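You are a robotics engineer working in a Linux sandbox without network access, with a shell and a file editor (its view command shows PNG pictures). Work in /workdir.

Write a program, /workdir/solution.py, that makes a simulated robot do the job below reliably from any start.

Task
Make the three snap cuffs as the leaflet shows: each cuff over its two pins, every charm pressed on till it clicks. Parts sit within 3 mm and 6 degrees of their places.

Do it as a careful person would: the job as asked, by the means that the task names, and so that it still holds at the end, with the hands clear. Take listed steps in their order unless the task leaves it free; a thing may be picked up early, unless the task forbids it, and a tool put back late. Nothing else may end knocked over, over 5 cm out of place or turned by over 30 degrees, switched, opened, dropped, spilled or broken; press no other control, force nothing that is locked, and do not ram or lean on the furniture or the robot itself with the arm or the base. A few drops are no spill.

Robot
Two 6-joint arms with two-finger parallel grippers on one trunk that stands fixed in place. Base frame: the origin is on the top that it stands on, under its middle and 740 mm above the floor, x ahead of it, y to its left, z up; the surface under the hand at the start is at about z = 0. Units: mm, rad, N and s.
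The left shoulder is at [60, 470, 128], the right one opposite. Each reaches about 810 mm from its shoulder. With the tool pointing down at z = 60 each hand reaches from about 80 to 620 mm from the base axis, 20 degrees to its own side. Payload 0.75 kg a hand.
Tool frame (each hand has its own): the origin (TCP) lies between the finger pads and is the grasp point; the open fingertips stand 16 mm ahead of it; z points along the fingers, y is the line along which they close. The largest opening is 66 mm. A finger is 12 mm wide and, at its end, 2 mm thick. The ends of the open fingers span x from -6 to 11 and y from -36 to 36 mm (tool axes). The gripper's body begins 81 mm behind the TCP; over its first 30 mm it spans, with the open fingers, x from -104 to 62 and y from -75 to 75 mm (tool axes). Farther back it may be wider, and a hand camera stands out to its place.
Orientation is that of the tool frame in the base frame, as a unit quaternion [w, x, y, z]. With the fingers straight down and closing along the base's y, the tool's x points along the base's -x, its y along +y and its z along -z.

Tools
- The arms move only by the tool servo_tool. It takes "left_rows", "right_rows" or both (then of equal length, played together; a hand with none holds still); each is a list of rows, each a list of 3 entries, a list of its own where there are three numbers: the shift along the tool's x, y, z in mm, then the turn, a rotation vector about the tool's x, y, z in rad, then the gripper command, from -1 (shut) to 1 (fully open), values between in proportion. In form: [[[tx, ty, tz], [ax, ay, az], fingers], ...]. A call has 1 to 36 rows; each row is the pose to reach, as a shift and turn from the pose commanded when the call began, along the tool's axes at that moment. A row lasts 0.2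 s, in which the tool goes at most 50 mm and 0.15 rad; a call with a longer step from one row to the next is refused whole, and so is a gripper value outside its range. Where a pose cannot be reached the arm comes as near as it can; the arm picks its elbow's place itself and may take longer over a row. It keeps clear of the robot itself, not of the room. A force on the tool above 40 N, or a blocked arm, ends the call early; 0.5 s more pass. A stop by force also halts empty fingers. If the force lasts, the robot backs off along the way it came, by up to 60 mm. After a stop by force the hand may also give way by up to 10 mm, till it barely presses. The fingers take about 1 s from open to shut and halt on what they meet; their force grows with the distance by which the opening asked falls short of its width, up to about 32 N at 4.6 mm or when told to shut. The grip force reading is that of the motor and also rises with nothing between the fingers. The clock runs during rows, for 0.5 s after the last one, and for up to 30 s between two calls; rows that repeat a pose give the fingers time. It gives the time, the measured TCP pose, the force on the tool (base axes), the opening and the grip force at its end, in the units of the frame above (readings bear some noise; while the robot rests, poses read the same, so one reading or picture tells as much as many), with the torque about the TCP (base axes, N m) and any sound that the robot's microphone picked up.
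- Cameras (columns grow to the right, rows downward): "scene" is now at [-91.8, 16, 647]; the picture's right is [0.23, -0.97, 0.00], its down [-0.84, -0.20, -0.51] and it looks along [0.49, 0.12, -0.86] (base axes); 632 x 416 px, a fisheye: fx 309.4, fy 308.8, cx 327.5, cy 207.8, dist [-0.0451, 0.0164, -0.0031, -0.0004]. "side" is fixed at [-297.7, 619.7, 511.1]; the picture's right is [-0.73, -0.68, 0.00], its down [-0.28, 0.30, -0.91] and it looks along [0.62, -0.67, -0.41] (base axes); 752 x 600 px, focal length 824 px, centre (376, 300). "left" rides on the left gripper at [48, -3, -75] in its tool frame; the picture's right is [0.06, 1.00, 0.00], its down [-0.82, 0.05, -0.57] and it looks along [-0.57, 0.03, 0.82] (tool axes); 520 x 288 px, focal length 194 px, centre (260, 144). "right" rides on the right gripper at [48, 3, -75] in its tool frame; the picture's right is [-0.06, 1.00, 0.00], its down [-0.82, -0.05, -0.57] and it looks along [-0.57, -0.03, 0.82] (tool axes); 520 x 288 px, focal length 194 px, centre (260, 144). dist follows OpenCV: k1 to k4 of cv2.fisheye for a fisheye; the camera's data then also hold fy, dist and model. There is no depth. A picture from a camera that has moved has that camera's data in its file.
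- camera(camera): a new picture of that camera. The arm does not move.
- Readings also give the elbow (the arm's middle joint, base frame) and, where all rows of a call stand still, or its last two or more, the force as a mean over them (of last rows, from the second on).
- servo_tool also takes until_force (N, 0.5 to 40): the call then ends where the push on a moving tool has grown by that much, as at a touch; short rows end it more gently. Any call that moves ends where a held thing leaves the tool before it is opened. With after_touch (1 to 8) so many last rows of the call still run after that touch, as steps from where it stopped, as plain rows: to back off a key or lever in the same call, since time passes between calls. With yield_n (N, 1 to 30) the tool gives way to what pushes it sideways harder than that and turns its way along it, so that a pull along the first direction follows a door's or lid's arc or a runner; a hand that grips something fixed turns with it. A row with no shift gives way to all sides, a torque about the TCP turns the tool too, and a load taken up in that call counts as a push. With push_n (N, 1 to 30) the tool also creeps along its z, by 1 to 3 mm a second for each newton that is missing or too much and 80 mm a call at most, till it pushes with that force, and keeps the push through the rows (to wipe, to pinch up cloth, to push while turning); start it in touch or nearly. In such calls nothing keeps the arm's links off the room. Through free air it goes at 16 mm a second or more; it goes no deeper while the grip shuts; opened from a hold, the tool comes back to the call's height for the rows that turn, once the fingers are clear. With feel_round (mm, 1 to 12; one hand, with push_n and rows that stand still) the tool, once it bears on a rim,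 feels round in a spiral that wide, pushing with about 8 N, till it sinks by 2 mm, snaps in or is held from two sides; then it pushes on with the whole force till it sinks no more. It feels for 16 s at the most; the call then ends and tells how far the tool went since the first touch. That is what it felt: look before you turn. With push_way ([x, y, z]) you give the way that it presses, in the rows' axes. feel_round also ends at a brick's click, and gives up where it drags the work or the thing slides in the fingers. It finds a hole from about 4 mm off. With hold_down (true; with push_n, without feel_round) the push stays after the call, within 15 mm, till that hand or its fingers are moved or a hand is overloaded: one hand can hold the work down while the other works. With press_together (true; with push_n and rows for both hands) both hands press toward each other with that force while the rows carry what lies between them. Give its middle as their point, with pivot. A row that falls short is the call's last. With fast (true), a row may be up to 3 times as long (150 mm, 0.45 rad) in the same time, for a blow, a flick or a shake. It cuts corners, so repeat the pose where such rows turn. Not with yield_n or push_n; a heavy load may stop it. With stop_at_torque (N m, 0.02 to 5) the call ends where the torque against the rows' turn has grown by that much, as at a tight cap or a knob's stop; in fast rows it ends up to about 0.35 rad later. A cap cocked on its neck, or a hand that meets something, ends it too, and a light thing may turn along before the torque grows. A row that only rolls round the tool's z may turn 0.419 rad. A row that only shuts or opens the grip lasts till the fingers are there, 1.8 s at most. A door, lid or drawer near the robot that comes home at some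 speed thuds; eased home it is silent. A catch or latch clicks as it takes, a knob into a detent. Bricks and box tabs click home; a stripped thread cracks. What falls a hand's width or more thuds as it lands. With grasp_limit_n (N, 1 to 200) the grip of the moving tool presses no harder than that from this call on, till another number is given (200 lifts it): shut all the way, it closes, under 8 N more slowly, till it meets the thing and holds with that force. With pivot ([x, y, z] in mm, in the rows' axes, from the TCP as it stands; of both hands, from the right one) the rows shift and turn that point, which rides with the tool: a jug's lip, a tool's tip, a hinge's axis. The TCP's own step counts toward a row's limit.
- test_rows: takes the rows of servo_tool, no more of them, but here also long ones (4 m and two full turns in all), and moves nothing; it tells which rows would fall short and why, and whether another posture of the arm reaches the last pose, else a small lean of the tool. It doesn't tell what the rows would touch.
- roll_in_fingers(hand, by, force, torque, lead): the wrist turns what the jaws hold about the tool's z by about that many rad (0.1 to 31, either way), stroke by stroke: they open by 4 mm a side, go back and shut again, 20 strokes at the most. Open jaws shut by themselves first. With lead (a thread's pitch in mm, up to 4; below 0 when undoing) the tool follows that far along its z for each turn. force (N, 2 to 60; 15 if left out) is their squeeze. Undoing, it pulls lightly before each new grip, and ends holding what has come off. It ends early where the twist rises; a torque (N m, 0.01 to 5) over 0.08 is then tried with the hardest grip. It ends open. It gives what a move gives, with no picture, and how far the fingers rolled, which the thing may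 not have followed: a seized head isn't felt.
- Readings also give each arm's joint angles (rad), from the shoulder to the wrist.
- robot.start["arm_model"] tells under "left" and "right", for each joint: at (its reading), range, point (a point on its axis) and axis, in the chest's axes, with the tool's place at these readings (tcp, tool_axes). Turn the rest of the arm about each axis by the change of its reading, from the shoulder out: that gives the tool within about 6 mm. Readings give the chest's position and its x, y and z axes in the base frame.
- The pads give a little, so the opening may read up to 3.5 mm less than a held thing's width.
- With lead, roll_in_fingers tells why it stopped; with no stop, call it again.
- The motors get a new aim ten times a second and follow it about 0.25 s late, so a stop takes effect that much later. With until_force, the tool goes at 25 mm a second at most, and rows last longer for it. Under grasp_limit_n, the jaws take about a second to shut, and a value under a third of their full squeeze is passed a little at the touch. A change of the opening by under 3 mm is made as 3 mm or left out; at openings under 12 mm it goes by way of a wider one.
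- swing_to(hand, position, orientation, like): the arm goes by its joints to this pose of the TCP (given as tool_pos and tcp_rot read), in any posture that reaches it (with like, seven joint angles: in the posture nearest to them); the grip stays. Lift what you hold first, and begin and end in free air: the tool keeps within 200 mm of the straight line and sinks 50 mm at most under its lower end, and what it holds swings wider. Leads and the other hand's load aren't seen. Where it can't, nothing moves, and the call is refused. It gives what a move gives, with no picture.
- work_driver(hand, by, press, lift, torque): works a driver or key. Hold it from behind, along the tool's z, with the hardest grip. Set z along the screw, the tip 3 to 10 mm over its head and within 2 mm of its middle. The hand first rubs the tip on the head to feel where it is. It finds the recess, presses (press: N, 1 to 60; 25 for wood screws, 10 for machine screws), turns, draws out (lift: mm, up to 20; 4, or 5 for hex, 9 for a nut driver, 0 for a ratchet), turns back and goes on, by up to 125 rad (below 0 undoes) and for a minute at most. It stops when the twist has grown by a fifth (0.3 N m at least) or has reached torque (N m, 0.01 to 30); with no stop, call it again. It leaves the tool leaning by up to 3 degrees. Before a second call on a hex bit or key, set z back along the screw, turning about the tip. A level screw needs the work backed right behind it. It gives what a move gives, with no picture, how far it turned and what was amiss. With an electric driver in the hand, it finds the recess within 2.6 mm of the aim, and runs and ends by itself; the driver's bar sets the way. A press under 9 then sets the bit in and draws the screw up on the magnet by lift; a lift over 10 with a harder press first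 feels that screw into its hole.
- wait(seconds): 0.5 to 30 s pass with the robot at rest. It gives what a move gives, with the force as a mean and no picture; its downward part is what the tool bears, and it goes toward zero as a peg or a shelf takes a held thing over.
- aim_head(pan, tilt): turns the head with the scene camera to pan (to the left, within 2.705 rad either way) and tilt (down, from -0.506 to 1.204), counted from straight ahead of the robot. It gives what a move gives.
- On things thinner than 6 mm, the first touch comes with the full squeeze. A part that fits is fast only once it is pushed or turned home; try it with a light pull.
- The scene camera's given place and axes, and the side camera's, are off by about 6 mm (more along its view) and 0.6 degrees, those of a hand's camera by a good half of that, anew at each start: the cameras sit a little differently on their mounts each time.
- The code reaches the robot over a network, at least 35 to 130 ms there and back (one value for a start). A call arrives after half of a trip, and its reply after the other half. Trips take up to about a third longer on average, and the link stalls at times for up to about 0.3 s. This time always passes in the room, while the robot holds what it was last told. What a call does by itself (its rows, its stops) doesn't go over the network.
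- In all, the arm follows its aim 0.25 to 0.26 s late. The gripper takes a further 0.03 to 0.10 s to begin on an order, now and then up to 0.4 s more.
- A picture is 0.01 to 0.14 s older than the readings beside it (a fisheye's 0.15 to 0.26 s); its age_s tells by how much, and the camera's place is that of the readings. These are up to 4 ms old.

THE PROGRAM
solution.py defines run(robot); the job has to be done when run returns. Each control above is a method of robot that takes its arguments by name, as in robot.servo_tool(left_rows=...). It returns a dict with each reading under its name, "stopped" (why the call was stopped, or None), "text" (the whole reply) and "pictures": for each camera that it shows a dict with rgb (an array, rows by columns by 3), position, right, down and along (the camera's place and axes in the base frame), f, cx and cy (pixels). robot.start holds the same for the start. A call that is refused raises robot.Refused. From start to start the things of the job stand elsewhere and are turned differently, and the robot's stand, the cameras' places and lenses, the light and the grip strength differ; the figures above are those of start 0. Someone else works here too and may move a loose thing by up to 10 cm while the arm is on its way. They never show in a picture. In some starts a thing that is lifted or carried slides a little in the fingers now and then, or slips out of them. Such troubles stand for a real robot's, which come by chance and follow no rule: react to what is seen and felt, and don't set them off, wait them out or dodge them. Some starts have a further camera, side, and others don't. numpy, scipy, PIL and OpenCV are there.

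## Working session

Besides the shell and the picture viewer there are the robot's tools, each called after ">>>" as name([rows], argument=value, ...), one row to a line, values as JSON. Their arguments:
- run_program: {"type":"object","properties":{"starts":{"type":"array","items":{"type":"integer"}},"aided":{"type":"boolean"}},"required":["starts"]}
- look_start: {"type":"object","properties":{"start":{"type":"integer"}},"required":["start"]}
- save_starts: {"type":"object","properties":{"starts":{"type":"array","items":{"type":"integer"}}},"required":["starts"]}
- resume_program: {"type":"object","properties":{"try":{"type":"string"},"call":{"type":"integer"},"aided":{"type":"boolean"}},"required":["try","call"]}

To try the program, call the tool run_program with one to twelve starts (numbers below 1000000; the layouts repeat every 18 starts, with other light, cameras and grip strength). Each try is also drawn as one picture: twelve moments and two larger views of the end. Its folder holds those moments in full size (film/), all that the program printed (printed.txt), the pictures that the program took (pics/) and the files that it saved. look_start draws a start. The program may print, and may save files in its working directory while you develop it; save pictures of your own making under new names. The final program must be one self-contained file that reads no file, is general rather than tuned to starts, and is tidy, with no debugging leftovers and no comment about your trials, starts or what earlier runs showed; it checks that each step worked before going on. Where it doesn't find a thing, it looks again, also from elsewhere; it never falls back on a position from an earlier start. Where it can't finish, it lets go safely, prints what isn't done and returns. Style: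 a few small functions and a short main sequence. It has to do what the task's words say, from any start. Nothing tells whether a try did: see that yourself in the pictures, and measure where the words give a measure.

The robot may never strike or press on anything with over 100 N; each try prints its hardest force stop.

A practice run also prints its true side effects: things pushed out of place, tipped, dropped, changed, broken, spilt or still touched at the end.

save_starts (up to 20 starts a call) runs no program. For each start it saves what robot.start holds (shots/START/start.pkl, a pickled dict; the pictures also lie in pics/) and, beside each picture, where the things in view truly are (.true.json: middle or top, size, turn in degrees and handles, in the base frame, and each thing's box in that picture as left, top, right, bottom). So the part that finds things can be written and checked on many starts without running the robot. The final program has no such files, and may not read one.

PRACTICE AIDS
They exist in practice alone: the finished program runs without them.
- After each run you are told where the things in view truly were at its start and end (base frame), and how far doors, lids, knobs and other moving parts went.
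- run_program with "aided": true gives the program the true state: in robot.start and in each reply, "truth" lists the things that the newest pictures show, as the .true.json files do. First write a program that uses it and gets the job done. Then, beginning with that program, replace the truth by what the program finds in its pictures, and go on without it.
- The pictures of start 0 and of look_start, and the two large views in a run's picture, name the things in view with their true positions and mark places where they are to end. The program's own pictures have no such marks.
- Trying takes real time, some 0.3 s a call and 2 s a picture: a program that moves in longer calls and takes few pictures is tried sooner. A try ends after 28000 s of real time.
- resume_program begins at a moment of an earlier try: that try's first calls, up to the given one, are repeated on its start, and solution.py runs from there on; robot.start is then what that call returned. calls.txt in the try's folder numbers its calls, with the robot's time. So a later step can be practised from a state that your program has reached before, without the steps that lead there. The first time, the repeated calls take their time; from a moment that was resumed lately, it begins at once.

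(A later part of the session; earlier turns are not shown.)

```bash
cd /workdir; cat src/a_base.py src/b_vision.py src/c_arm.py
```

```text
import itertools

import cv2
import numpy as np
from numpy.linalg import inv, norm
from scipy.optimize import least_squares
from scipy.spatial.transform import Rotation

# ---------------------------------------------------------------- geometry (mm, rad)

def rot(v):
    return Rotation.from_rotvec(v).as_matrix()


def rotvec(R):
    return Rotation.from_matrix(R[:3, :3]).as_rotvec()


def unit(v):
    return np.asarray(v, float) / (norm(v, axis=-1, keepdims=True) + 1e-12)


def wrapped(angle):
    return (angle + np.pi) % (2 * np.pi) - np.pi


def pose(p=(0, 0, 0), R=np.eye(3)):
    T = np.eye(4)
    T[:3, :3], T[:3, 3] = R[:3, :3], p
    return T


def nudge(x):
    return pose(x[:3], rot(x[3:6]))


def apply(T, X):
    return np.asarray(X, float) @ T[:3, :3].T + T[:3, 3]


def shifted(T, d):
    return pose(T[:3, 3] + d, T)


def gap(A, B):
    """Shift and turn from pose A to pose B, in base axes."""
    return np.r_[B[:3, 3] - A[:3, 3], rotvec(B[:3, :3] @ A[:3, :3].T)]


def heading(T):
    return np.arctan2(T[1, 0], T[0, 0])


def downward(yaw, lean=0.0):
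    """Fingers down, turned by yaw about the vertical and leaning toward the camera's side (degrees)."""
    return rot([0, 0, np.radians(yaw)]) @ rot([0, np.radians(lean), 0]) @ np.diag([-1.0, 1, -1])


UP = np.array([0, 0, 1.0])
TIP = pose([3, 0, 16])
JOINTS = [0, 1, 3, 4, 5, 6]


# ---------------------------------------------------------------- pictures and outline fitting

def sample(image, uv):
    flat = uv.reshape(-1, uv.shape[-2], 2).astype("f4")
    values = cv2.remap(image, flat, None, cv2.INTER_LINEAR, borderMode=cv2.BORDER_REPLICATE)
    return values.reshape(uv.shape[:-1] + image.shape[2:])


def toned(colours):
    """Log colours in which shadows count for less."""
    light = colours.mean(-1, keepdims=True)
    return 0.6 * light + 1.5 * (colours - light)


def camera_pose(picture):
    return pose(picture["position"], np.transpose([picture[k] for k in ("right", "down", "along")]))


class View:
    """A picture as logs of red, green, blue and their maximum, the camera's pose, and the part that the fingers leave free."""

    def __init__(self, picture, camera):
        self.picture, self.camera = picture, camera
        self.image = np.log(np.dstack([picture["rgb"], picture["rgb"].max(-1)]).astype("f4") + 25)
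        self.free = np.pad(np.ones(np.subtract(self.image.shape[:2], 6), "f4"), 3)

    def project(self, X):
        p, c = self.picture, apply(inv(self.camera), X)
        uv = c[..., :2] / np.maximum(c[..., 2:], 1)
        if "dist" in p:
            angle = np.arctan(norm(uv, axis=-1, keepdims=True))
            uv = unit(uv) * angle * (1 + sum(k * angle ** (2 * i + 2) for i, k in enumerate(p["dist"])))
        return uv * [p["f"], p.get("fy", p["f"])] + [p["cx"] - 0.5, p["cy"] - 0.5]

    def hide(self, X):
        cv2.fillPoly(self.free, [self.project(X).round().astype("i4")], 0)
        cv2.polylines(self.free, [self.project(X).round().astype("i4")], True, 0, 7)

    def contrast(self, uv, normal, tint, width=1.5):
        return ((sample(self.image, uv - width * normal) - sample(self.image, uv + width * normal)) * tint).sum(-1)

    def edges(self, uv, normal, tint, reach):
        """Offset of the nearest strong fall of each tint along each normal, and its weight."""
        s = np.arange(-reach - 1.5, reach + 1.6, 0.5)
        profile = (sample(self.image, uv[:, None] + s[:, None] * normal[:, None]) * tint[:, None]).sum(-1)
        fall, s = np.maximum(profile[:, :-3] - profile[:, 3:], 0), s[:-3] + 0.75
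        best = np.argmax(fall * np.exp(-0.5 * (s / (1.2 * reach)) ** 2), 1)
        peak = fall[np.arange(len(best)), best]
        w = np.maximum(fall - 0.6 * peak[:, None], 0) * (abs(s - s[best, None]) < 2.1) + 1e-9
        return w @ s / w.sum(1), np.minimum(peak / 0.1, 1) * (sample(self.free, uv) > 0.99)


def line(a, b, count):
    """Edge points, each with a second point just ahead of it; the inside lies to their right."""
    points = np.linspace(a, b, 2 * count + 1)[1::2]
    return np.stack([points, points + 0.1 * unit(np.subtract(b, a))], 1)


def rectangle(x, half_x, half_y, z, step):
    corners = np.array([[x - half_x, half_y, z], [x + half_x, half_y, z], [x + half_x, -half_y, z], [x - half_x, -half_y, z]])
    return np.concatenate([line(a, b, max(4, int(norm(b - a) / step))) for a, b in zip(corners, np.roll(corners, -1, 0))])


def circle(x, radius, z, count):
    a = -(np.arange(count)[:, None] + [0, 0.01]) * 2 * np.pi / count
    return np.stack([x + radius * np.cos(a), radius * np.sin(a), z + 0 * a], -1)


def normals(uv):
    return unit(uv[:, 1] - uv[:, 0])[:, ::-1] * [1, -1]


def fit(outline, measure, sigma, reaches, x=None):
    """Robustly fit the parameters of outline(x) to edges; gives x, its information and the misses."""
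    sigma = np.asarray(sigma, float)
    x, prior = np.zeros(len(sigma)) if x is None else x, np.diag(sigma ** -2)
    for reach in reaches:
        uv = outline(x)
        normal = normals(uv)
        offset, weight = measure(uv[:, 0], normal, reach)
        J = np.stack([((outline(x + e) - uv)[:, 0] * normal).sum(1) / e.sum() for e in np.diag(sigma / 1000)], 1)
        step = np.zeros(len(x))
        for _ in range(6):
            weighted = J.T * 4 * weight / (1 + ((offset - J @ step) / max(0.5, reach / 4)) ** 2)
            step = np.linalg.solve(weighted @ J + prior, weighted @ offset - prior @ x)
        x = x + step
    return x, weighted @ J, (abs(offset - J @ step) < 0.8) & (weight > 0.4)


def locate(view, model, guess, sigma, search, halo=0.01):
    """Pose of a model (edge points, tints) near a guess, its information, and the share of edges that agree."""
    points, tint = model
    ahead = apply(inv(view.camera) @ guess, points)[:, 0, 2] > 40
    points, tint = points[ahead], tint[ahead]

    def outline(x):
        uv = view.project(apply(guess @ nudge(x), points))
        return uv + x[6] * normals(uv)[:, None]

    uv, sigma = outline(np.zeros(7)), np.r_[sigma, halo]
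    normal, middle, best = normals(uv), view.project(guess[:3, 3]), []
    steps = np.arange(-search, search + 1, 2.0)
    shifts = np.stack(np.meshgrid(steps, steps), -1).reshape(-1, 1, 2)
    for turn, scale in itertools.product(*(((-0.06, -0.03, 0, 0.03, 0.06),) * 2 if search > 16 else ((0,), (0,)))):
        moved = (uv[:, 0] - middle) @ rot(turn * UP)[:2, :2] * (1 + scale) + middle + shifts
        score = (np.clip(view.contrast(moved, normal, tint, 2), -0.2, 0.2) * sample(view.free, moved)).sum(1)
        best.append((score.max(), moved[score.argmax()]))
    found = max(best, key=lambda b: b[0])[1]
    x = fit(outline, lambda p, n, _: (((found - p) * n).sum(1), 0.02 * sample(view.free, found)), sigma, (20, 20))[0]
    x, information, agree = fit(outline, lambda p, n, r: view.edges(p, n, tint, r), sigma, (6, 4, 3, 2, 2), x)
    return guess @ nudge(x), information[:6, :6], agree.sum() / max(sample(view.free, outline(x)[:, 0]).sum(), 20)


def tinted(*parts):
    return np.concatenate([p for p, _ in parts]), np.concatenate([np.tile(t, (len(p), 1)) for p, t in parts])


# ---------------------------------------------------------------- the things

CUFFS = {"brown": (46, ("teal", "yellow", "teal")),
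         "black": (0, ("red", "white", "white", "red")),
         "beige": (-46, ("purple", "green", "purple"))}
WOOD, PALE, DARK, BRIGHT = (1.3, 0.3, -0.9, 0), (0.4, 0.7, 0.4, 0), (-0.33, -0.33, -0.33, 0), (0, 0, 0, 1)
RING_TINT = {"brown": (-0.5, 0, 1, 0), "black": BRIGHT, "beige": (-1.3, -0.3, 1.4, 0)}
LEATHER = {"brown": (-0.1, -0.45, -0.65), "black": (-0.8, -0.8, -0.7), "beige": (0.7, 0.52, 0.2)}
FINGER = np.concatenate([line([7.9, 7.9, -14], [5.3, 2.6, -1.4], 10), line([3.5, 0, 0], [-3.3, 0, 0], 5),
                         line([-5.3, 0.15, -1.5], [-15.5, 3.06, -30], 14)])
FINGER_SHADOW = np.array([[-26, 6, -60], [-4.8, 0, 0], [5, 0, 0], [5, 2, 0], [13.8, 19.7, -42], [13.8, 80, -42], [-43, 80, -60], [-43, 6, -60]])


def sockets(colour):
    count = len(CUFFS[colour][1])
    return 34 * (np.arange(count) - (count - 1) / 2)


def seat(jig, colour):
    """Pose of a cuff on its pins; a cuff's frame has x along it and its origin under its middle."""
    return jig @ pose([CUFFS[colour][0], 0, 20], rot(UP * np.pi / 2))


def jig_model(covered=()):
    ridges = [(rectangle(x, 9, 104, 20, 8), PALE) for colour, (x, _) in CUFFS.items() if colour not in covered]
    return tinted((rectangle(0, 70, 115, 12, 4), WOOD), *ridges)


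def box(u, v, half_u, half_v):
    return np.clip(0.5 - np.maximum(abs(u) - half_u, abs(v) - half_v) / 2, 0, 1)


class Map:
    """The table from above, in cells of 2 mm, with colours relative to the bare table."""

    def __init__(self, view, z):
        self.x, self.y = np.mgrid[0:640:2, -560:400:2]
        image = sample(view.image, view.project(np.stack([self.x, self.y, z + 0 * self.x], -1)))[..., :3]
        self.image = image - np.median(image[40:230], (0, 1))

    def match(self, cues, turns, size=140):
        """Best place for a set of cues, each a map of likeness and a template that it should fill."""
        x, y = np.mgrid[-size:size + 1:2, -size:size + 1:2]
        best = []
        for a in np.radians(turns):
            score = 1
            for likeness, template in cues:
                kernel = template(x * np.cos(a) + y * np.sin(a), y * np.cos(a) - x * np.sin(a)).astype("f4")
                kernel /= kernel[kernel > 0].sum()
                score = score * cv2.filter2D(likeness.astype("f4"), -1, kernel, borderType=cv2.BORDER_CONSTANT).clip(0)
            best.append((score.max(), self.x.flat[score.argmax()], self.y.flat[score.argmax()], a))
        score, x, y, a = max(best)
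        return pose([x, y, 0], rot(a * UP)), score ** (1 / len(cues))

    def find_jig(self):
        wood = np.clip((self.image[..., 0] - self.image[..., 2]) / 0.35, 0, 1)
        return self.match([(wood, lambda u, v: 3 * box(u, v, 70, 115) - 2 * box(u, v, 84, 129))], np.arange(-30, 31, 1.5))

    def find_cuff(self, colour):
        def near_socket(u, v):
            return np.hypot(abs(u[..., None] - sockets(colour)).min(-1), v)

        miss = self.image - LEATHER[colour]
        light = miss.mean(-1)
        leather = np.exp(-(light / 0.6) ** 2 - (norm(miss - light[..., None], axis=-1) / 0.25) ** 2)
        metal = np.clip(1.3 - (self.image[..., 0] - self.image[..., 2]) / 0.3, 0, 1) * np.clip(1.5 + self.image[..., 2] / 0.3, 0, 1)
        return self.match([(leather, lambda u, v: 1.4 * box(u, v, 100, 9) * (near_socket(u, v) > 12) - 0.4 * box(u, v, 112, 20) * (near_socket(u, v) > 12)),
                           (metal, lambda u, v: 1.15 * (near_socket(u, v) < 8) - 0.15 * box(u, v, 100, 8))], np.arange(-90, 90, 2.5))

    def find_leaflet(self, jig):
        """The leaflet's foot edge; its x points into the leaflet."""
        light = cv2.GaussianBlur(self.image.mean(-1), (0, 0), 1)
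        rise = np.clip((np.roll(light, -2, 0) - np.roll(light, 2, 0)) / 0.25, -1, 1) * (self.x > jig[0, 3] + 90)
        return self.match([(rise, lambda u, v: box(u, v, 2, 205))], np.arange(-24, 25, 1.0), 210)

    def blobs(self, least):
        """Places, colours and scores of the patches of a charm's size that differ from all that is around them."""
        core, around = (cv2.GaussianBlur(toned(self.image), (0, 0), blur) for blur in (1.8, 1))
        steps = circle(0, 8, 0, 12)[:, 0, :2].round().astype(int)
        score = np.sort([norm(core - np.roll(around, step, (0, 1)), axis=-1) for step in steps], 0)[:4].mean(0)
        peak = (score == cv2.dilate(score, np.ones((11, 11)))) & (score > least)
        return np.c_[self.x[peak], self.y[peak], np.full(peak.sum(), 12.0)], cv2.GaussianBlur(self.image, (0, 0), 1.5)[peak], score[peak]

    def clutter(self):
        """How far the surroundings of each cell are from bare table."""
        tones = cv2.GaussianBlur(toned(self.image), (0, 0), 1.5)
        edges = norm(np.concatenate(np.gradient(tones, axis=(0, 1)), -1), axis=-1)
        return cv2.dilate(edges + 0.05 * norm(tones, axis=-1), cv2.getStructuringElement(cv2.MORPH_ELLIPSE, (35, 35)))


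# ---------------------------------------------------------------- the arms

BODY = np.array([[x, side * y, z] for side in (1, 0, -1) for x, y, z in
                 ((-107, 22, -118), (-95, 22, -108), (59, 75, -97), (-30, 75, -97), (-35, 35, -216), (35, 35, -216))])


class Trouble(Exception):
    """A step did not work."""


class Unreachable(Trouble):
    """No posture of the arm suits a place."""


class Chain:
    """Kinematics of one arm, from its joint angles to the point between its fingertips."""

    # Errors: six joint offsets, the hand's turn on the wrist, two sags, the arm's place on the map.
    SIGMA = np.array([0.025, 0.015, 0.015, 0.06, 0.03, 0.06, 0.005, 0.005, 0.005, 0.01, 0.01, 12, 12, 0.015])
    SOFTNESS = np.array([3.5, 3.5, 3.5, 12, 12, 12]) * 1e-6  # rad per N mm

    def __init__(self, start, side):
        model, chest = start["arm_model"][side], np.array(start["chest position"])
        self.zero, self.range = np.array(model["at"])[JOINTS], np.array(model["range"])[JOINTS]
        self.points, self.axes = np.array(model["point"])[JOINTS] + chest, unit(np.array(model["axis"])[JOINTS])
        self.tip = pose(model["tcp"] + chest, rot(rotvec(np.array(model["tool_axes"]).T))) @ TIP

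    def forward(self, q, errors=None):
        T, axes, points = np.eye(4), [], []
        if errors is not None:
            q = q + errors[:6] + np.r_[0, errors[9:11] * self.forward(q)[1][2, 1:3] / 500, 0, 0, 0]
            T = pose([errors[11], errors[12] - 300 * errors[13], 0], rot(errors[13] * UP))
        for axis, point, R in zip(self.axes, self.points, rot(self.axes * (q - self.zero)[:, None])):
            axes.append(T[:3, :3] @ axis)
            points.append(apply(T, point))
            T = T @ pose(point - R @ point, R)
        T = T @ self.tip if errors is None else T @ self.tip @ pose(R=rot(errors[6:9]))
        return T, np.vstack([np.cross(axes, T[:3, 3] - points).T, np.transpose(axes)])

    def wrist(self, T):
        return T[:3, 3] - 216 * T[:3, 2] - self.points[0]

    def solve(self, goal, errors=None):
        """Joint angles for a pose, or None if it is out of reach."""
        weight, wrist = np.array([1, 1, 1, 200, 200, 200]), self.wrist(goal)
        waist, way = np.arctan2(wrist[1], wrist[0]), np.sign(self.axes[0, 2])
        q = np.array([way * waist, 0.2, 1.4, 0, 1.4, way * wrapped(waist - np.arctan2(-goal[0, 1], goal[1, 1]))])
        for _ in range(30):
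            T, J = self.forward(q, errors)
            miss, J = gap(T, goal) * weight, J * weight[:, None]
            if norm(miss) < 0.03:
                return wrapped(q)
            step = np.linalg.solve(J.T @ J + 4 * np.eye(6), J.T @ miss)
            q = q + step * min(1, 0.4 / abs(step).max())
        return None


class Hand:
    """One arm. Poses are those of the point between its fingertips, on the map of the table."""

    def __init__(self, robot, side, table):
        self.robot, self.side, self.table, self.chain = robot, side, table, Chain(robot.start, side)
        self.sign = 1 if side == "left" else -1
        self.reply, self.width, self.clicked, self.parked = robot.start, 66.0, False, False
        self.errors, self.sightings = np.zeros(len(Chain.SIGMA)), []
        self.aim, self.doubt = self.read_pose(), 10.0
        self.mount = inv(self.aim) @ camera_pose(robot.start["pictures"][side])

    def read(self, name):
        return np.array(self.reply[f"{self.side}_{name}"])

    def joints(self):
        return self.read("joint angles")[JOINTS]

    def read_pose(self):
        w, x, y, z = self.read("tcp_rot")
        return pose(self.read("tool_pos"), Rotation.from_quat([x, y, z, w]).as_matrix()) @ TIP

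    def remainder(self):
        return inv(self.chain.forward(self.joints())[0]) @ self.read_pose()

    def pose(self):
        return self.chain.forward(self.joints(), self.errors)[0] @ self.remainder()

    def bearing(self, point):
        """The yaw, in degrees, at which the hand points away from its shoulder."""
        x, y, _ = point - self.chain.points[0]
        return np.degrees(np.arctan2(y, x))

    def look(self):
        view = View(self.listen(self.robot.camera(camera=self.side))["pictures"][self.side], self.pose() @ self.mount)
        for side in (1, -1):
            view.hide(apply(self.pose(), (FINGER_SHADOW + [0, self.read("width") / 2, 0]) * [1, side, 1]))
        view.free[250:] = 0
        return view

    def friction(self, q):
        """How far the aim must lie from each joint to hold it, and how much farther to move it."""
        reach = norm(self.chain.wrist(self.chain.forward(q)[0])[:2])
        return np.array([0, 0.0146 - 5.6e-5 * reach, 0, 0, 0, 0]), np.array([2.5, 7 + 0.029 * reach, 6, 2.5, 3.5, 3.5]) * 1e-3

    def rows(self, aims):
        steps = [TIP @ inv(self.aim) @ aim @ inv(TIP) for aim in aims]
        return [[T[:3, 3].tolist(), rotvec(T).tolist(), self.width / 33 - 1] for T in steps]

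    def listen(self, reply):
        self.clicked |= any(line.startswith("heard") and "snap" in line for line in reply.get("text", "").splitlines())
        return reply

    def send(self, aims):
        """Play the aims; tells whether all were played."""
        self.parked = False
        for i in range(0, len(aims), 36):
            self.reply = self.listen(self.robot.servo_tool(**{self.side + "_rows": self.rows(aims[i:i + 36])}))
            self.aim = aims[i:i + 36][-1]
            if self.reply["stopped"] or "out of reach" in self.reply["text"]:
                self.aim, self.doubt = self.chain.forward(self.joints() + self.friction(self.joints())[0])[0], 10.0
                return False
        return True

    def path(self, start, q0, q1, speed):
        """A straight way to the joint angles q1 that turns the hand as the joints do."""
        begin, end = self.chain.forward(q0)[0], self.chain.forward(q1)[0]
        count = int(max(norm(gap(start, end)[:3]) / speed, norm(gap(start, end)[3:]) / 0.1, norm(q1 - q0) / 0.11)) + 1
        return [pose(start[:3, 3] + t * gap(start, end)[:3], rot((1 - t) * gap(begin, start)[3:]) @ self.chain.forward(q0 + t * (q1 - q0))[0][:3, :3])
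                for t in np.arange(1, count + 1) / count]

    def joints_for(self, goal):
        q = self.chain.solve(goal @ inv(self.remainder()), self.errors)
        if q is None:
            raise Unreachable(f"the {self.side} hand cannot reach {goal[:3, 3].round()}")
        return q

    def move(self, *goals, speed=35, touching=False):
        """Go through the poses, with the joints' friction allowed for; gives the miss at the last."""
        aims, q, start = [self.aim], self.joints(), self.pose()
        for goal in goals:
            last, q = q, self.joints_for(goal)
            (rest, band), way = self.friction(q), np.clip((q - last) / 0.002, -1, 1)
            aims += self.path(aims[-1], last, q + rest + band * way, speed)
        if self.send(aims[1:] + aims[-1:] * 3 + [self.chain.forward(q + rest)[0]]) and not touching:
            # The commanded pose cannot be read, so each free move refines the estimate of it.
            self.doubt += 0.06 + (norm(gap(start, goals[-1])[:3]) / 300) ** 2
            self.doubt /= 1 + self.doubt
            self.aim = self.chain.forward(q + rest + self.doubt * (self.joints() - q) * (abs(way) == 1))[0]
        return gap(self.pose(), goals[-1])

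    def settle(self, goal, within=0.6, level=1.5, turn=0.02):
        """Repeat a move until the hand stands right across, in height and in yaw, or is blocked."""
        miss = gap(self.pose(), goal)
        for attempt in range(8):
            if (norm(miss[:2]) < within and abs(miss[2]) < level and abs(miss[5]) < turn) or (attempt > 1 and norm(miss[:3]) > 5):
                break
            self.move(shifted(goal, -UP * miss[2] * (abs(miss[2]) < 0.7 * level)))
            miss = gap(self.pose(), goal)
        return miss

    def descend(self, goal, speed=5):
        """Go gently down to a pose; tells whether nothing was in the way."""
        return self.move(goal, speed=speed, touching=True)[2] > -3.5

    def press(self, most, give):
        """Push straight down, ever harder, until it clicks or the hand has sunk by give; then ease off."""
        q, height, self.clicked = self.chain.solve(self.aim), self.pose()[2, 3], False
        per_newton = -Chain.SOFTNESS * self.chain.forward(self.joints())[1][2]
        for force in np.arange(2.5, 1.5 * most, 2.5):
            if not self.send([self.chain.forward(q + force * per_newton)[0]] * 2):
                break
            if self.clicked or self.read("force")[2] > most or self.pose()[2, 3] < height - give:
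                break
        self.move(self.pose(), speed=10, touching=True)
        return self.clicked

    def grip(self, width):
        self.width = width
        self.send([self.aim] * 3)
        return float(self.read("width"))

    def lift(self, height, speed=15):
        self.move(shifted(self.pose(), UP * height), speed=speed)

    def fits(self, goal):
        """Whether the pose suits the joints and keeps the hand's body clear."""
        if norm(self.chain.wrist(goal)) > 590 or not self.table.clear(apply(goal, BODY)):
            return False
        q = self.chain.solve(goal, self.errors)
        return q is not None and (abs(q - self.chain.range.mean(1)) < np.diff(self.chain.range)[:, 0] / 2 - 0.08).all()

    def in_reach(self, goals):
        """Whether the way through the poses is clear of the table's things and of the robot itself."""
        aims, q, start = [self.aim], self.joints(), self.pose()
        for goal in goals:
            last, q = q, self.chain.solve(goal, self.errors)
            if q is None:
                return False
            between = [pose(start[:3, 3] + t * gap(start, goal)[:3], self.chain.forward(last + t * (q - last), self.errors)[0]) for t in (0.25, 0.5, 0.75)]
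            if norm(q - last) > 0.5 and not all(self.table.clear(apply(T, BODY), -8) for T in between):
                return False
            aims, start = aims + self.path(aims[-1], last, q, 35)[::-3][::-1], goal
        return "every row is in reach" in self.robot.test_rows(**{self.side + "_rows": self.rows(aims[1:][-36:])})["text"]

    def travel(self, *goals, height=55):
        """Go up, across and down to the first pose, if all the poses can be reached."""
        up, down = ([shifted(T, UP * (height - T[2, 3]))] * int(T[2, 3] < height - 5) for T in (self.pose(), goals[0]))
        hub = [pose([280, 220 * self.sign, height + 20], T) for T in (self.pose(), goals[0])]
        for way in (up + down, up + hub + down):
            if self.in_reach(way + list(goals)):
                if norm(self.move(*way, goals[0])[:3]) > 20 or self.reply["stopped"]:
                    raise Trouble(f"the {self.side} hand was stopped on its way")
                return True
        return False

    def park(self):
        if not self.parked:
            goal = pose([300, 470 * self.sign, 260], downward(0))
            if not self.travel(goal, height=90):
                self.move(shifted(self.pose(), UP * 40), goal)
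            self.parked = True
```

```bash
cd /workdir; cat src/d_calibrate.py src/e_charmvision.py src/f_table.py
```

```text
# ---------------------------------------------------------------- calibration

def calibrate_camera(hand):
    """Find where the camera sits on the hand, from the fingers' outlines at two openings."""
    views, fingers = [], []
    for width in (66, 24):
        finger = FINGER + [0, hand.grip(width) / 2, 0]
        fingers.append(np.concatenate([finger[:, ::-1], finger * [1, -1, 1]]))
        views.append(View(hand.look().picture, hand.mount))
    tint = np.tile(DARK, (len(fingers[0]), 1))

    def outline(x):
        uv = views[0].project(apply(hand.mount @ inv(hand.mount @ nudge(x)), np.concatenate(fingers)))
        return uv + x[6] * normals(uv)[:, None]

    def each(uv, normal):
        return zip(views, np.split(uv, 2), np.split(normal, 2))

    def score(x):
        uv = outline(x)
        return sum(np.minimum(view.contrast(p, n, tint), 0.15).sum() for view, p, n in each(uv[:, 0], normals(uv)))

    def measure(uv, normal, reach):
        return np.hstack([view.edges(p, n, tint, reach) for view, p, n in each(uv, normal)]) * [[1], [3]]

    across = np.arange(-7.5, 8, 1.5)
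    x = max((np.r_[d, 0, 0, 0, 0] for d in itertools.product(across, across, range(-12, 13, 4))), key=score)
    x, _, agree = fit(outline, measure, [3, 3, 5, 0.005, 0.005, 0.005, 0.4], (3, 2, 2, 2), x)
    if agree.mean() > 0.85:
        hand.mount = hand.mount @ nudge(x)
    return agree.mean() > 0.85


def learn(hand, jig, seen, information):
    """Refit the arm's errors, so that all sightings of the jig so far put it in its place."""
    noise = np.diag([0.4, 0.4, 0.4, 0.002, 0.002, 0.002]) ** 2
    weight = np.linalg.cholesky(inv(inv(information + 1e-4 * np.eye(6)) + noise)).T
    hand.sightings.append((hand.joints(), hand.remainder() @ inv(hand.pose()) @ seen, weight))

    def misses(x):
        return np.concatenate([x] + [w @ gap(np.eye(4), inv(jig) @ hand.chain.forward(q, x * Chain.SIGMA)[0] @ T) for q, T, w in hand.sightings])

    hand.errors = least_squares(misses, hand.errors / Chain.SIGMA, loss="soft_l1", f_scale=2, max_nfev=6).x * Chain.SIGMA


def calibrate(hand, jig):
    """Look at the jig from several sides to learn how far the arm truly is from its readings."""
    postures = ((-5, 110, 140, -90, 10), (30, 50, 110, -50, 10), (-10, 110, 75, -90, 0), (-45, 0, 120, 0, 30),
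                (-35, -30, 75, 25, 10), (0, 20, 75, -60, -15), (20, 30, 110, -150, 20))
    mounted = False
    for x, y, z, yaw, lean in postures:
        goal = jig @ pose([x, y * hand.sign, z], downward(yaw * hand.sign, lean))
        if not hand.fits(goal) or not hand.travel(goal, height=0):
            continue
        mounted = mounted or calibrate_camera(hand)
        if mounted:
            hand.grip(66) if hand.width < 66 else None
            seen, information, share = locate(hand.look(), jig_model(), jig, [15, 15, 15, 0.08, 0.08, 0.08], 12 if len(hand.sightings) > 1 else 30)
            if share > 0.6:
                learn(hand, jig, seen, information)
    if len(hand.sightings) < 3:
        raise Trouble(f"the {hand.side} hand could not be calibrated on the jig")


# ---------------------------------------------------------------- seeing charms
# A charm's frame lies in the middle of the bright face that it turns upward, with z out of that face.

RIM = 9.5
TILTS = [UP] + [rot(a * UP) @ rot([0, 0.5, 0]) @ UP for a in np.arange(8) * np.pi / 4]
HUES = {"red": (2, -1, -1), "yellow": (1.1, 0.9, -2), "green": (-1.3, 2, -0.7), "teal": (-2, 1, 1), "purple": (0.3, -2, 1.7)}


def facing(point, axis):
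    turn = np.cross(UP, axis)
    return pose(point, rot(unit(turn) * np.arctan2(norm(turn), axis[2])))


def rim_scores(view, points):
    """How much like a bright, round rim the picture is at each point."""
    scores = []
    for axis in TILTS:
        ring = apply(facing([0, 0, 0], axis), circle(0, RIM, 0, 24))
        uv, normal = view.project(points[..., None, :] + ring[:, 0]), normals(view.project(ring + points.reshape(-1, 3).mean(0)))
        across, along = view.contrast(uv, normal, BRIGHT), view.contrast(uv, normal[:, ::-1] * [1, -1], BRIGHT)
        scores.append((np.clip(across - 1.5 * abs(along), -0.15, 0.2) * sample(view.free, uv)).mean(-1) / 0.2)
    return np.max(scores, 0)


def spot(view, point, reach, least=0.45):
    """Middles of the rims within reach of a point, taken to be at its height; the nearest comes first."""
    steps = np.arange(-reach, reach + 0.1, 1.0)
    grid = np.stack(np.meshgrid(steps, steps, [0]), -1)[:, :, 0] + point
    score = rim_scores(view, grid)
    score = score + 0.01 * cv2.GaussianBlur(score, (0, 0), 1)
    peaks = grid[(score == cv2.dilate(score, np.ones((21, 21)))) & (score > least)]
    return sorted(peaks, key=lambda p: norm(p - point))


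def fit_rim(views, points, sigma_z, sigma_tilt=0.5):
    """Pose of a rim from views in which it was spotted at these points, and the share of edges that agree."""
    ring, count = circle(0, 1, 0, 36), len(views)
    rays = [unit(p - view.camera[:3, 3]) for view, p in zip(views, points)]
    across = [np.eye(3) - np.outer(r, r) for r in rays] + [np.outer(UP, UP) / sigma_z ** 2]
    middle = np.linalg.solve(sum(across), sum(a @ p for a, p in zip(across, list(points) + [points[-1]])))
    tint = np.tile(BRIGHT, (len(ring), 1))
    sigma = np.r_[10, 10, sigma_z, sigma_tilt, sigma_tilt, 0.3, np.full(2 * count, 0.7)]

    def outline(x):
        rim = apply(pose(middle + x[:3], rot([x[3], x[4], 0])), ring * (RIM + x[5]))
        return np.concatenate([view.project(rim) + shift for view, shift in zip(views, x[6:].reshape(-1, 2))])

    def measure(uv, normal, reach):
        return np.hstack([view.edges(p, n, tint, reach) for view, p, n in zip(views, np.split(uv, count), np.split(normal, count))])

    def attempt(axis):
        x = np.r_[0, 0, 0, np.cross(UP, axis)[:2], 0, np.ravel([v.project(p) - v.project(middle) for v, p in zip(views, points)])]
        x, _, agree = fit(outline, measure, sigma, (3, 2, 1.5, 1.5), x)
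        uv = outline(x)
        offset, weight = measure(uv[:, 0], normals(uv), 1.5)
        return (weight / (1 + (offset / 0.5) ** 2)).mean(), x, agree.mean()

    _, x, share = max((attempt(axis) for axis in TILTS[:1] + TILTS[1::2] * (sigma_tilt > 0.1)), key=lambda a: a[0])
    return pose(middle + x[:3], rot([x[3], x[4], 0])), share


def looks(view, T):
    """The colour of a dome's most vivid part, and how uneven its middle is, as it is where a stud shows."""
    def patch(radii):
        points = np.concatenate([circle(0, r, 2, 16)[:, 0] for r in radii])
        return points, sample(view.image, view.project(apply(T, points)))[:, :3]

    colours = patch((2, 4, 5.5, 6.5))[1]
    hues = colours - colours.mean(1, keepdims=True)
    points, colours = patch((1, 2, 3, 4, 5))
    uneven = colours.mean(1) - points @ np.linalg.lstsq(points, colours.mean(1), rcond=None)[0]
    return np.r_[hues[np.argsort(norm(hues, axis=1))[-24:]].mean(0), uneven.std()]


def colour_of(views, T):
    *hue, uneven = np.median([looks(view, T) for view in views], 0)
    if norm(hue) > 0.3:
        return max(HUES, key=lambda name: unit(HUES[name]) @ hue)
    return "upside down" if uneven > 0.035 else "white"


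def crowding(views, places):
    """How unlike plain ground the two fingers' places look."""
    costs = []
    for view in views:
        uv = view.project(places)
        tones = toned(sample(view.image, uv)[..., :3])
        edges = sum(np.maximum(norm(np.diff(tones, axis=axis), axis=-1) - 0.04, 0).mean() for axis in (1, 2))
        if sample(view.free, uv).min() > 0.5:
            costs.append(10 * edges + max(norm(tones[0].mean((0, 1)) - tones[1].mean((0, 1))) - 0.15, 0))
    return np.mean(costs) if costs else 0.5


def finger_places(point, yaw):
    x, y = np.meshgrid(np.linspace(-6, 6, 9), np.linspace(12.5, 20, 6))
    return apply(pose(point, rot(np.radians(yaw) * UP)), [np.stack([x, side * y, 0 * x], -1) for side in (1, -1)])


# ---------------------------------------------------------------- the table

class Charm:
    """A charm, or a patch of the scene that may be one."""

    def __init__(self, frame, colour=None, views=(), tone=np.zeros(3), doubt=0):
        self.frame, self.point, self.colour, self.views, self.tone, self.doubt = frame, frame[:3, 3], colour, views, tone, doubt

    def unlikeness(self, colour):
        if self.colour is not None:
            return -9 if self.colour == colour else 0 if self.colour == "upside down" else 9
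        hue = self.tone - self.tone.mean()
        if colour == "white":
            return self.doubt + norm(hue) - 0.5 * self.tone.mean()
        return self.doubt + norm(np.cross(hue, unit(HUES[colour]))) - hue @ unit(HUES[colour])


class Table:
    """What has been seen on the table, and the two hands that work on it."""

    def __init__(self, robot):
        self.robot, self.jig, self.leaflet, self.scene = robot, None, None, None
        self.hands = [Hand(robot, side, self) for side in ("right", "left")]
        self.cuffs, self.laid, self.charms, self.socket = {}, [], [], np.zeros(3)

    def survey(self, pan=0.0, least=0.3):
        """Picture the whole table with both arms out of the way, and list what may be charms."""
        for hand in self.hands:
            hand.park()
        self.robot.aim_head(pan=pan, tilt=1.05)
        self.robot.wait(seconds=0.5)
        picture = self.robot.camera(camera="scene")["pictures"]["scene"]
        self.scene = View(picture, camera_pose(picture))
        top = Map(self.scene, 10)
        jig, score = top.find_jig()
        if self.jig is None:
            if score < 0.6:
                raise Trouble("the jig was not found")
            self.jig, self.leaflet = jig, Map(self.scene, 0).find_leaflet(jig)[0]
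        for colour in CUFFS:
            cuff, score = (seat(self.jig, colour), 1) if colour in self.laid else Map(self.scene, 21).find_cuff(colour)
            self.cuffs.pop(colour, None)
            if score > 0.4:
                self.cuffs[colour] = pose([*cuff[:2, 3], 20 if colour in self.laid else 16], cuff)
        tabs = apply(self.jig, [[0, 126, 12], [0, -126, 12]])
        self.charms = [Charm(pose(point), tone=tone, doubt=3 * max(0.42 - score, 0) + 0.6 * (norm(tabs - point, axis=1).min() < 12))
                       for point, tone, score in zip(*top.blobs(least)) if self.is_free(point)]

    def is_free(self, point):
        """Whether a loose charm can lie at the point: in reach, not on the leaflet, and on no socket but the one in hand."""
        for colour, cuff in self.cuffs.items():
            x, y, _ = apply(inv(cuff), point)
            if np.hypot(x - sockets(colour), y).min() < (11 if colour in self.laid else 20) and norm((point - self.socket)[:2]) > 12:
                return False
        into = apply(inv(self.leaflet), point)
        return (not (into[0] > -12 and abs(into[1]) < 240) and 35 < point[0] < 600 and -530 < point[1] < 200
                and norm(point[:2]) > 65 and norm(point[:2] - [60, -470]) > 100)

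    def on_jig(self, points, margin):
        return (abs(apply(inv(self.jig), points)[..., :2]) < np.add([70, 115], margin)).all(-1)

    def height(self, points):
        """Height of the jig and its cuffs under the points."""
        x, y = np.moveaxis(abs(apply(inv(self.jig), points)[..., :2]), -1, 0)
        ridge = (np.minimum(x, abs(x - 46)) < (13 if self.laid else 10)) & (y < 105)
        return np.where(ridge, 26 if self.laid else 20, 12 * self.on_jig(points, 1))

    def clear(self, body, margin=0):
        """Whether points of a hand's body are clear of all that stands on the table."""
        if self.jig is None:
            return True
        into = apply(inv(self.leaflet), body)
        at_leaflet = (into[:, 0] > 0.2 * into[:, 2] - 15 - margin) & (abs(into[:, 1]) < 240)
        return (body[:, 2] > margin + 22 + 20 * self.on_jig(body, 25)).all() and not at_leaflet.any()

    def bare_places(self, hand):
        """Places with nothing around them, the handiest first."""
        top, places = Map(self.scene, 0), []
        cost = 8000 * np.maximum(top.clutter() - 0.025, 0) + np.hypot(top.x - 230, top.y - (100 if hand.sign > 0 else -190))
        for charm in self.charms:
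            cost += 500 * (np.hypot(top.x - charm.point[0], top.y - charm.point[1]) < 50)
        for _ in range(5):
            places.append(np.array([top.x.flat[cost.argmin()], top.y.flat[cost.argmin()], 0.0]))
            cost += 500 * (np.hypot(top.x - places[-1][0], top.y - places[-1][1]) < 40)
        return places

    def approach(self, point, leans, poses, cost=lambda hand, yaw, lean: 0, hands=None):
        """Take a hand to the first of poses(R), in the handiest orientation R that reaches them all."""
        options = []
        for hand, turn, lean in itertools.product(hands or self.hands, range(-135, 136, 15), leans):
            yaw = hand.bearing(point) + turn
            effort = abs(turn) / 250 + abs(lean) / 80 + 0.3 * hand.parked + norm(point - hand.chain.points[0]) / 500
            options.append((effort + cost(hand, yaw, lean), hand, yaw, lean))
        for _, hand, yaw, lean in sorted(options, key=lambda option: option[0]):
            if self.take(hand, poses(downward(yaw, lean))):
                return hand, yaw, lean
        raise Unreachable(f"no hand reaches {point.round()}")

    def take(self, hand, goals):
        """Take a hand to the first pose, with the other one out of the way, if it reaches them all."""
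        if not all(hand.fits(goal) for goal in goals):
            return False
        self.hands[hand is self.hands[0]].park()
        return hand.travel(*goals)
```

```bash
cd /workdir; cat src/g_cuffs.py src/h_charms.py src/i_main.py
```

```text
# ---------------------------------------------------------------- laying cuffs

def find_rings(view, colour, guess, sigma, search, places=None):
    """Pose of a cuff from its socket rings, and the share of their edges that agree."""
    points = np.concatenate([circle(x, 9, 7, 28) for x in (sockets(colour) if places is None else places)])
    return locate(view, tinted((points, RING_TINT[colour])), guess, sigma, search, halo=1)[::2]


def ends(T):
    return T, T @ pose(R=rot(UP * np.pi))


def reach_cuff(table, colour):
    """Take a hand over a cuff; gives the hand, its grasp, and the cuff's poses here and on the pins."""
    if colour not in table.cuffs:
        raise Trouble(f"the {colour} cuff was not found")
    options = itertools.product(table.hands[::-1], (0, -12, -24, 15), ends(table.cuffs[colour]), ends(seat(table.jig, colour)))
    for hand, lean, cuff, goal in options:
        grasp, hand.width = pose(-2 * UP, downward(0, lean)), 40
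        outward = all(abs(wrapped(heading(T) - np.radians(hand.bearing(T[:3, 3])))) < 1.7 for T in (cuff, goal))
        if outward and hand.fits(goal @ grasp) and table.take(hand, [shifted(cuff @ grasp, UP * 55), cuff @ grasp]):
            return hand, grasp, cuff, goal
    raise Trouble(f"no hand reaches the {colour} cuff")


def pick_cuff(hand, colour, grasp, cuff):
    """Grip a cuff across its middle; gives its pose in the hand."""
    for height, search in ((25, 24), (12, 8)):
        cuff, share = find_rings(hand.look(), colour, cuff, [10, 10, 8, 0.01, 0.02, 0.06], search)
        if share < 0.65:
            raise Trouble(f"the {colour} cuff is not where it was seen")
        goal = shifted(cuff @ grasp, UP * max(0, 2.5 - cuff[2, 3]))
        hand.settle(shifted(goal, UP * height), 1.2)
    if hand.descend(goal) and 19 < hand.grip(0) < 27:
        held = inv(hand.pose()) @ cuff
        hand.lift(45 - cuff[2, 3])
        return held
    hand.grip(40)
    raise Trouble(f"the {colour} cuff was not gripped")


def lower_cuff(table, hand, colour, held, goal):
    """Line the held cuff up over its pins and lower it, feeling round for them if need be."""
    for x, y in ((0, 0), (0, 0), (1.3, 0), (-1.3, 0), (0, 1), (0, -1), (2.5, 0), (-2.5, 0), (1.3, 1), (-1.3, -1), (1.3, -1), (-1.3, 1)):
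        hand.move(shifted(goal @ inv(held), UP * 16))
        if hand.read("width") < 15:
            raise Trouble(f"the {colour} cuff slipped out")
        cuff, share = find_rings(hand.look(), colour, hand.pose() @ held, [4, 1, 2, 0.02, 0.05, 0.02], 10)
        held = inv(hand.pose()) @ cuff if share > 0.6 else held
        aim = goal @ pose([x, y, 0]) @ inv(held)
        hand.settle(shifted(aim, UP * 11), 0.4, turn=0.003)
        if hand.descend(shifted(aim, UP * 2), 2):
            hand.descend(shifted(aim, -UP), 2)
            break
    hand.move(hand.pose(), touching=True)


def lay_cuff(table, colour):
    hand, grasp, cuff, goal = reach_cuff(table, colour)
    held = pick_cuff(hand, colour, grasp, cuff)
    hand.move(shifted(goal @ inv(held), [-40, 40 * hand.sign, 25]), speed=25)
    lower_cuff(table, hand, colour, held, goal)
    hand.grip(36)
    hand.lift(35)
    cuff, share = find_rings(hand.look(), colour, goal, [4, 4, 4, 0.01, 0.05, 0.04], 6)
    pins = [[-88, 0, 0], [88, 0, 0]]
    if share < 0.65 or (abs(apply(cuff, pins) - apply(goal, pins)) > [3, 3, 4.5]).any():
        raise Trouble(f"the {colour} cuff is not over its pins")
    table.laid.append(colour)
    table.cuffs[colour] = seat(table.jig, colour)


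# ---------------------------------------------------------------- handling charms

LEANS = (0, -12, -24, 15, 30, -36, 39, -46)
SET_LEANS = (0, -12, -24)
WALL = np.array([0, 0, -3.5])


def inspect(table, point, reach=22):
    """Look at a place from three sides; gives the charm that lies there, or None."""
    table.charms = [charm for charm in table.charms if charm.point is not point]
    try:
        hand, yaw, lean = table.approach(point, LEANS, lambda R: [pose(point, R) @ pose([-4, 0, -45])])
    except Unreachable:
        return None
    views, points = [hand.look()], []
    points += [p for p in spot(views[0], point, reach) if table.is_free(p)][:1]
    if not points:
        return None
    for shift in ([-4, 55, -42], [-4, -55, -42], [-40, 0, -42]):
        goal = pose(points[0], downward(yaw, lean)) @ pose(shift)
        if len(views) < 3 and hand.fits(goal) and hand.travel(goal, height=0):
            view = hand.look()
            for p in spot(view, points[0], 10)[:1]:
                views, points = views + [view], points + [p]
    frame, share = fit_rim(views, points, 8 if len(views) > 1 else 1)
    if share < 0.7 or frame[2, 3] < (31 if norm((frame[:3, 3] - table.socket)[:2]) < 4 else 5.5):
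        return None
    if frame[2, 2] > 0.97:
        frame = pose(frame[:3, 3])
    if frame[2, 3] < 12.5:
        frame[2, 3] = 9.5
    charm = Charm(frame, colour_of(views, frame), views)
    table.charms = [other for other in table.charms if norm(other.point[:2] - charm.point[:2]) > 16] + [charm]
    return charm


def level_lean(axis):
    """The lean of the hand at which an axis, given in the hand's frame, stands upright."""
    return np.degrees(np.arctan2(axis[0], -axis[2]))


def grasp_pose(frame, R):
    return pose(apply(frame, WALL), R) @ pose([0, 0, 1.5])


def close_on(hand, frame, R):
    """Lower the open fingers round a charm and grip it; gives its frame in the hand, or None."""
    view = hand.look()
    for point in spot(view, frame[:3, 3], 5, 0.3)[:1]:
        seen, share = fit_rim([view], [point], 0.3, 0.5 if frame[2, 2] < 1 else 0.02)
        goal = grasp_pose(pose(seen[:3, 3], frame), R)
        hand.settle(goal @ pose([0, 0, -12]), 1)
        if hand.descend(goal) and norm(hand.settle(goal, 1, 1)) < 2.5:
            if 15.5 < hand.grip(0) < 21:
                held = inv(hand.pose()) @ pose(seen[:3, 3], frame)
                return shifted(held, [0, -apply(held, WALL)[1], 0])
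            hand.grip(32)
    hand.lift(20)
    return None


def pick(table, charm, leans=LEANS, cost=lambda hand, yaw, lean: 0, hands=None):
    """Grip a charm by its wall where the fingers have most room; gives the hand and the charm's frame in it."""
    wall, tried = apply(charm.frame, WALL), []

    def trouble(hand, yaw, lean):
        places, axis = finger_places(wall, yaw), downward(yaw, lean).T @ charm.frame[:3, 2]
        blocked = (table.height(places) > wall[2] - 2).mean() + sum(abs(np.sin(np.radians(yaw - y))) < 0.3 for y in tried)
        askew = 8 * abs(axis[1]) + abs(level_lean(axis)) / 80 + 9 * (not -46.5 < level_lean(axis) < 39.5)
        return 5 * blocked + askew + crowding(charm.views, places) + cost(hand, yaw, lean)

    for _ in range(2):
        hand, yaw, lean = table.approach(wall, leans, lambda R: [grasp_pose(charm.frame, R) @ pose([-3, 0, -26]), grasp_pose(charm.frame, R)], trouble, hands)
        hand.grip(32)
        held = close_on(hand, charm.frame, downward(yaw, lean))
        if held is not None:
            table.charms.remove(charm)
            hand.lift(25)
            return hand, held
        tried.append(yaw)
    raise Trouble("a charm could not be gripped")


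def holding(hand):
    if not 15 < hand.read("width") < 21:
        raise Trouble("a charm slipped out")


def set_down(hand, held, wall, R, width=30):
    """Lower the held charm until the middle of its wall is at the point, and open."""
    goal = pose(wall - R @ apply(held, WALL), R)
    hand.move(shifted(goal, UP * 8))
    hand.descend(shifted(goal, -UP * 1.5), 3)
    hand.move(hand.pose(), touching=True)
    hand.grip(width)


def stage(table, hand, held, leans=()):
    """Put the held charm down flat on the bare table, where the hand can take the given leans too."""
    lean = level_lean(held[:3, 2])
    for place in table.bare_places(hand):
        def poses(R):
            yaw = np.degrees(np.arctan2(-R[0, 1], R[1, 1]))
            return [pose(place + 30 * UP, R)] + [pose(place + 5 * UP, downward(yaw, other)) for other in (lean, *leans)]

        try:
            _, yaw, _ = table.approach(place, [lean], poses, hands=[hand])
        except Unreachable:
            continue
        holding(hand)
        set_down(hand, held, place + 6 * UP, downward(yaw, lean))
        hand.lift(25)
        table.charms.append(Charm(pose(place + 9.5 * UP)))
        return table.charms[-1], yaw
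    raise Trouble("no room to put a charm down")


def turn_over(table, charm):
    """Turn a charm by quarter turns: grip it leaning forward, set it down leaning back."""
    hand, held = pick(table, charm)
    charm, yaw = stage(table, hand, held, (39, -46))
    forward, back = downward(yaw, 39), downward(yaw, -46)
    hand.width = 32
    hand.move(grasp_pose(charm.frame, forward) @ pose([-3, 0, -26]))
    held = close_on(hand, charm.frame, forward)
    for height in (9.5, 6) * 2:
        if held is None:
            break
        place = apply(hand.pose() @ held, WALL) * [1, 1, 0]
        hand.lift(14)
        set_down(hand, held, place + height * UP, back, 28)
        wall = apply(hand.pose() @ held, WALL) * [1, 1, 0] + height * UP
        charm.point[:2] = wall[:2]
        hand.move(shifted(hand.pose(), UP * 3), pose(wall + 3 * UP, forward))
        if spot(hand.look(), charm.point, 9, 0.4):
            break
        hand.settle(grasp_pose(pose(wall - WALL), forward), 1, 1)
        held = inv(hand.pose()) @ pose(wall - WALL) if hand.grip(0) > 15 else None
    hand.grip(32)
    hand.lift(25)
    return charm


def fetch(table, colour):
    """Find a charm of this colour, lying face up."""
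    for charm in sorted(table.charms, key=lambda c: c.unlikeness(colour)):
        if charm in table.charms and charm.unlikeness(colour) < 9:
            charm = inspect(table, charm.point)
            for _ in range(3):
                if charm and charm.colour == "upside down":
                    charm = inspect(table, turn_over(table, charm).point, 30)
            if charm and charm.colour == colour:
                return charm
    raise Trouble(f"no {colour} charm was found")


def insert(table, hand, held, colour, index):
    """Put the held charm's stud into a socket and press; tells whether it clicked."""
    cuff, places = seat(table.jig, colour), sockets(colour)[index:]

    def over(R, height):
        return pose(apply(cuff, [places[0], 0, 13.5 + height]) - R @ held[:3, 3], R)

    _, yaw, lean = table.approach(apply(cuff, [places[0], 0, 0]), [level_lean(held[:3, 2])],
                                  lambda R: [over(R, 0) @ pose([-12, 0, -30]), over(R, -3)], hands=[hand])
    holding(hand)
    cuff, _ = find_rings(hand.look(), colour, cuff, [3, 3, 0.5, 0.003, 0.003, 0.01], 6, places)
    hand.settle(over(downward(yaw, lean), 6), 0.5)
    hand.descend(over(downward(yaw, lean), -1), 2)
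    hand.press(22, 3)
    hand.grip(30)
    hand.lift(30)
    return hand.clicked


def push_home(table, charm):
    """Press a charm that lies in its socket with the fingertips; tells whether it clicked."""
    hand, yaw, lean = table.approach(charm.point, SET_LEANS, lambda R: [pose(charm.point, R) @ pose([-3, 0, z]) for z in (-26, 0)],
                                     lambda hand, yaw, lean: abs(lean) / 15)
    hand.grip(32)
    rim, _ = fit_rim([hand.look()], [charm.point], 0.3, 0.02)
    top = pose(rim[:3, 3] - 9 * UP, downward(yaw, lean)) @ pose([0, 0, -12.5])
    hand.grip(4)
    hand.settle(shifted(top, UP * 5), 0.5)
    hand.descend(shifted(top, -UP), 2)
    hand.press(32, 5)
    hand.lift(30)
    hand.grip(32)
    return hand.clicked


def set_charm(table, colour, index):
    name, charm = CUFFS[colour][1][index], None
    socket = table.socket = apply(seat(table.jig, colour), [sockets(colour)[index], 0, 14.5])
    direct = [(hand, lean) for hand in table.hands for lean in SET_LEANS
              if hand.fits(pose(socket, downward(hand.bearing(socket), lean)) @ pose([-12, 0, -26]))]
    for _ in range(8):
        charm = charm if charm and charm.colour == name else fetch(table, name)
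        if norm((charm.point - socket)[:2]) < 2 and charm.frame[2, 2] == 1:
            done, place = push_home(table, Charm(pose(socket))), socket
        else:
            steady = charm.frame[2, 2] == 1 and charm.point[2] < 10
            hand, held = pick(table, charm, cost=lambda hand, yaw, lean: 1.5 * (steady and (hand, lean) not in direct))
            if steady and any(hand is other and abs(level_lean(held[:3, 2]) - lean) < 4 for other, lean in direct):
                done, place = insert(table, hand, held, colour, index), socket
            else:
                done, place = False, stage(table, hand, held)[0].point
        if done:
            table.charms = [other for other in table.charms if norm((other.point - socket)[:2]) > 12]
            return
        charm = inspect(table, place)
    raise Trouble(f"the {name} charm did not click")


def clear_jig(table):
    """Take the charms that lie on the jig to the bare table."""
    for patch in [charm for charm in table.charms if table.on_jig(charm.point, [12, 0]) and charm.doubt < (0.01 if table.laid else 0.25)]:
        charm = patch in table.charms and inspect(table, patch.point)
        if charm and table.on_jig(charm.point, 0) and charm.point[2] > 14:
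            stage(table, *pick(table, charm))[0].colour = charm.colour


# ---------------------------------------------------------------- the job

def prepare(table):
    table.survey()
    for hand in table.hands:
        table.hands[hand is table.hands[0]].park()
        calibrate(hand, table.jig)


def let_go(table):
    """Lower whatever a hand still holds until it rests, and open."""
    for hand in table.hands:
        if hand.width == 0 and hand.read("width") > 10:
            for _ in range(30):
                if hand.pose()[2, 3] < 6 or hand.move(shifted(hand.pose(), -6 * UP), speed=3, touching=True)[2] < -4:
                    break
            hand.grip(hand.read("width") + 12)
            hand.lift(30)


def persist(table, step, *arguments):
    """Do a step; after a mishap, look at the table afresh and try again."""
    for attempt in range(4):
        try:
            if attempt:
                let_go(table)
                table.survey(least=0.3 - 0.03 * attempt)
            step(table, *arguments)
            return True
        except (Trouble, table.robot.Refused) as trouble:
            print(f"Trouble: {trouble}")
    return False


def place_cuff(table, colour):
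    clear_jig(table)
    lay_cuff(table, colour)


def run(robot):
    table, undone = Table(robot), []
    prepare(table)
    for colour in CUFFS:
        if not persist(table, place_cuff, colour):
            undone.append(f"the {colour} cuff")
    table.survey()
    for colour, (_, names) in CUFFS.items():
        for index, name in enumerate(names):
            if colour not in table.laid or not persist(table, set_charm, colour, index):
                undone.append(f"the {name} charm on the {colour} cuff")
    let_go(table)
    for hand in table.hands:
        hand.park()
    print("Not done: " + ", ".join(undone) if undone else "All three cuffs are made.")
```

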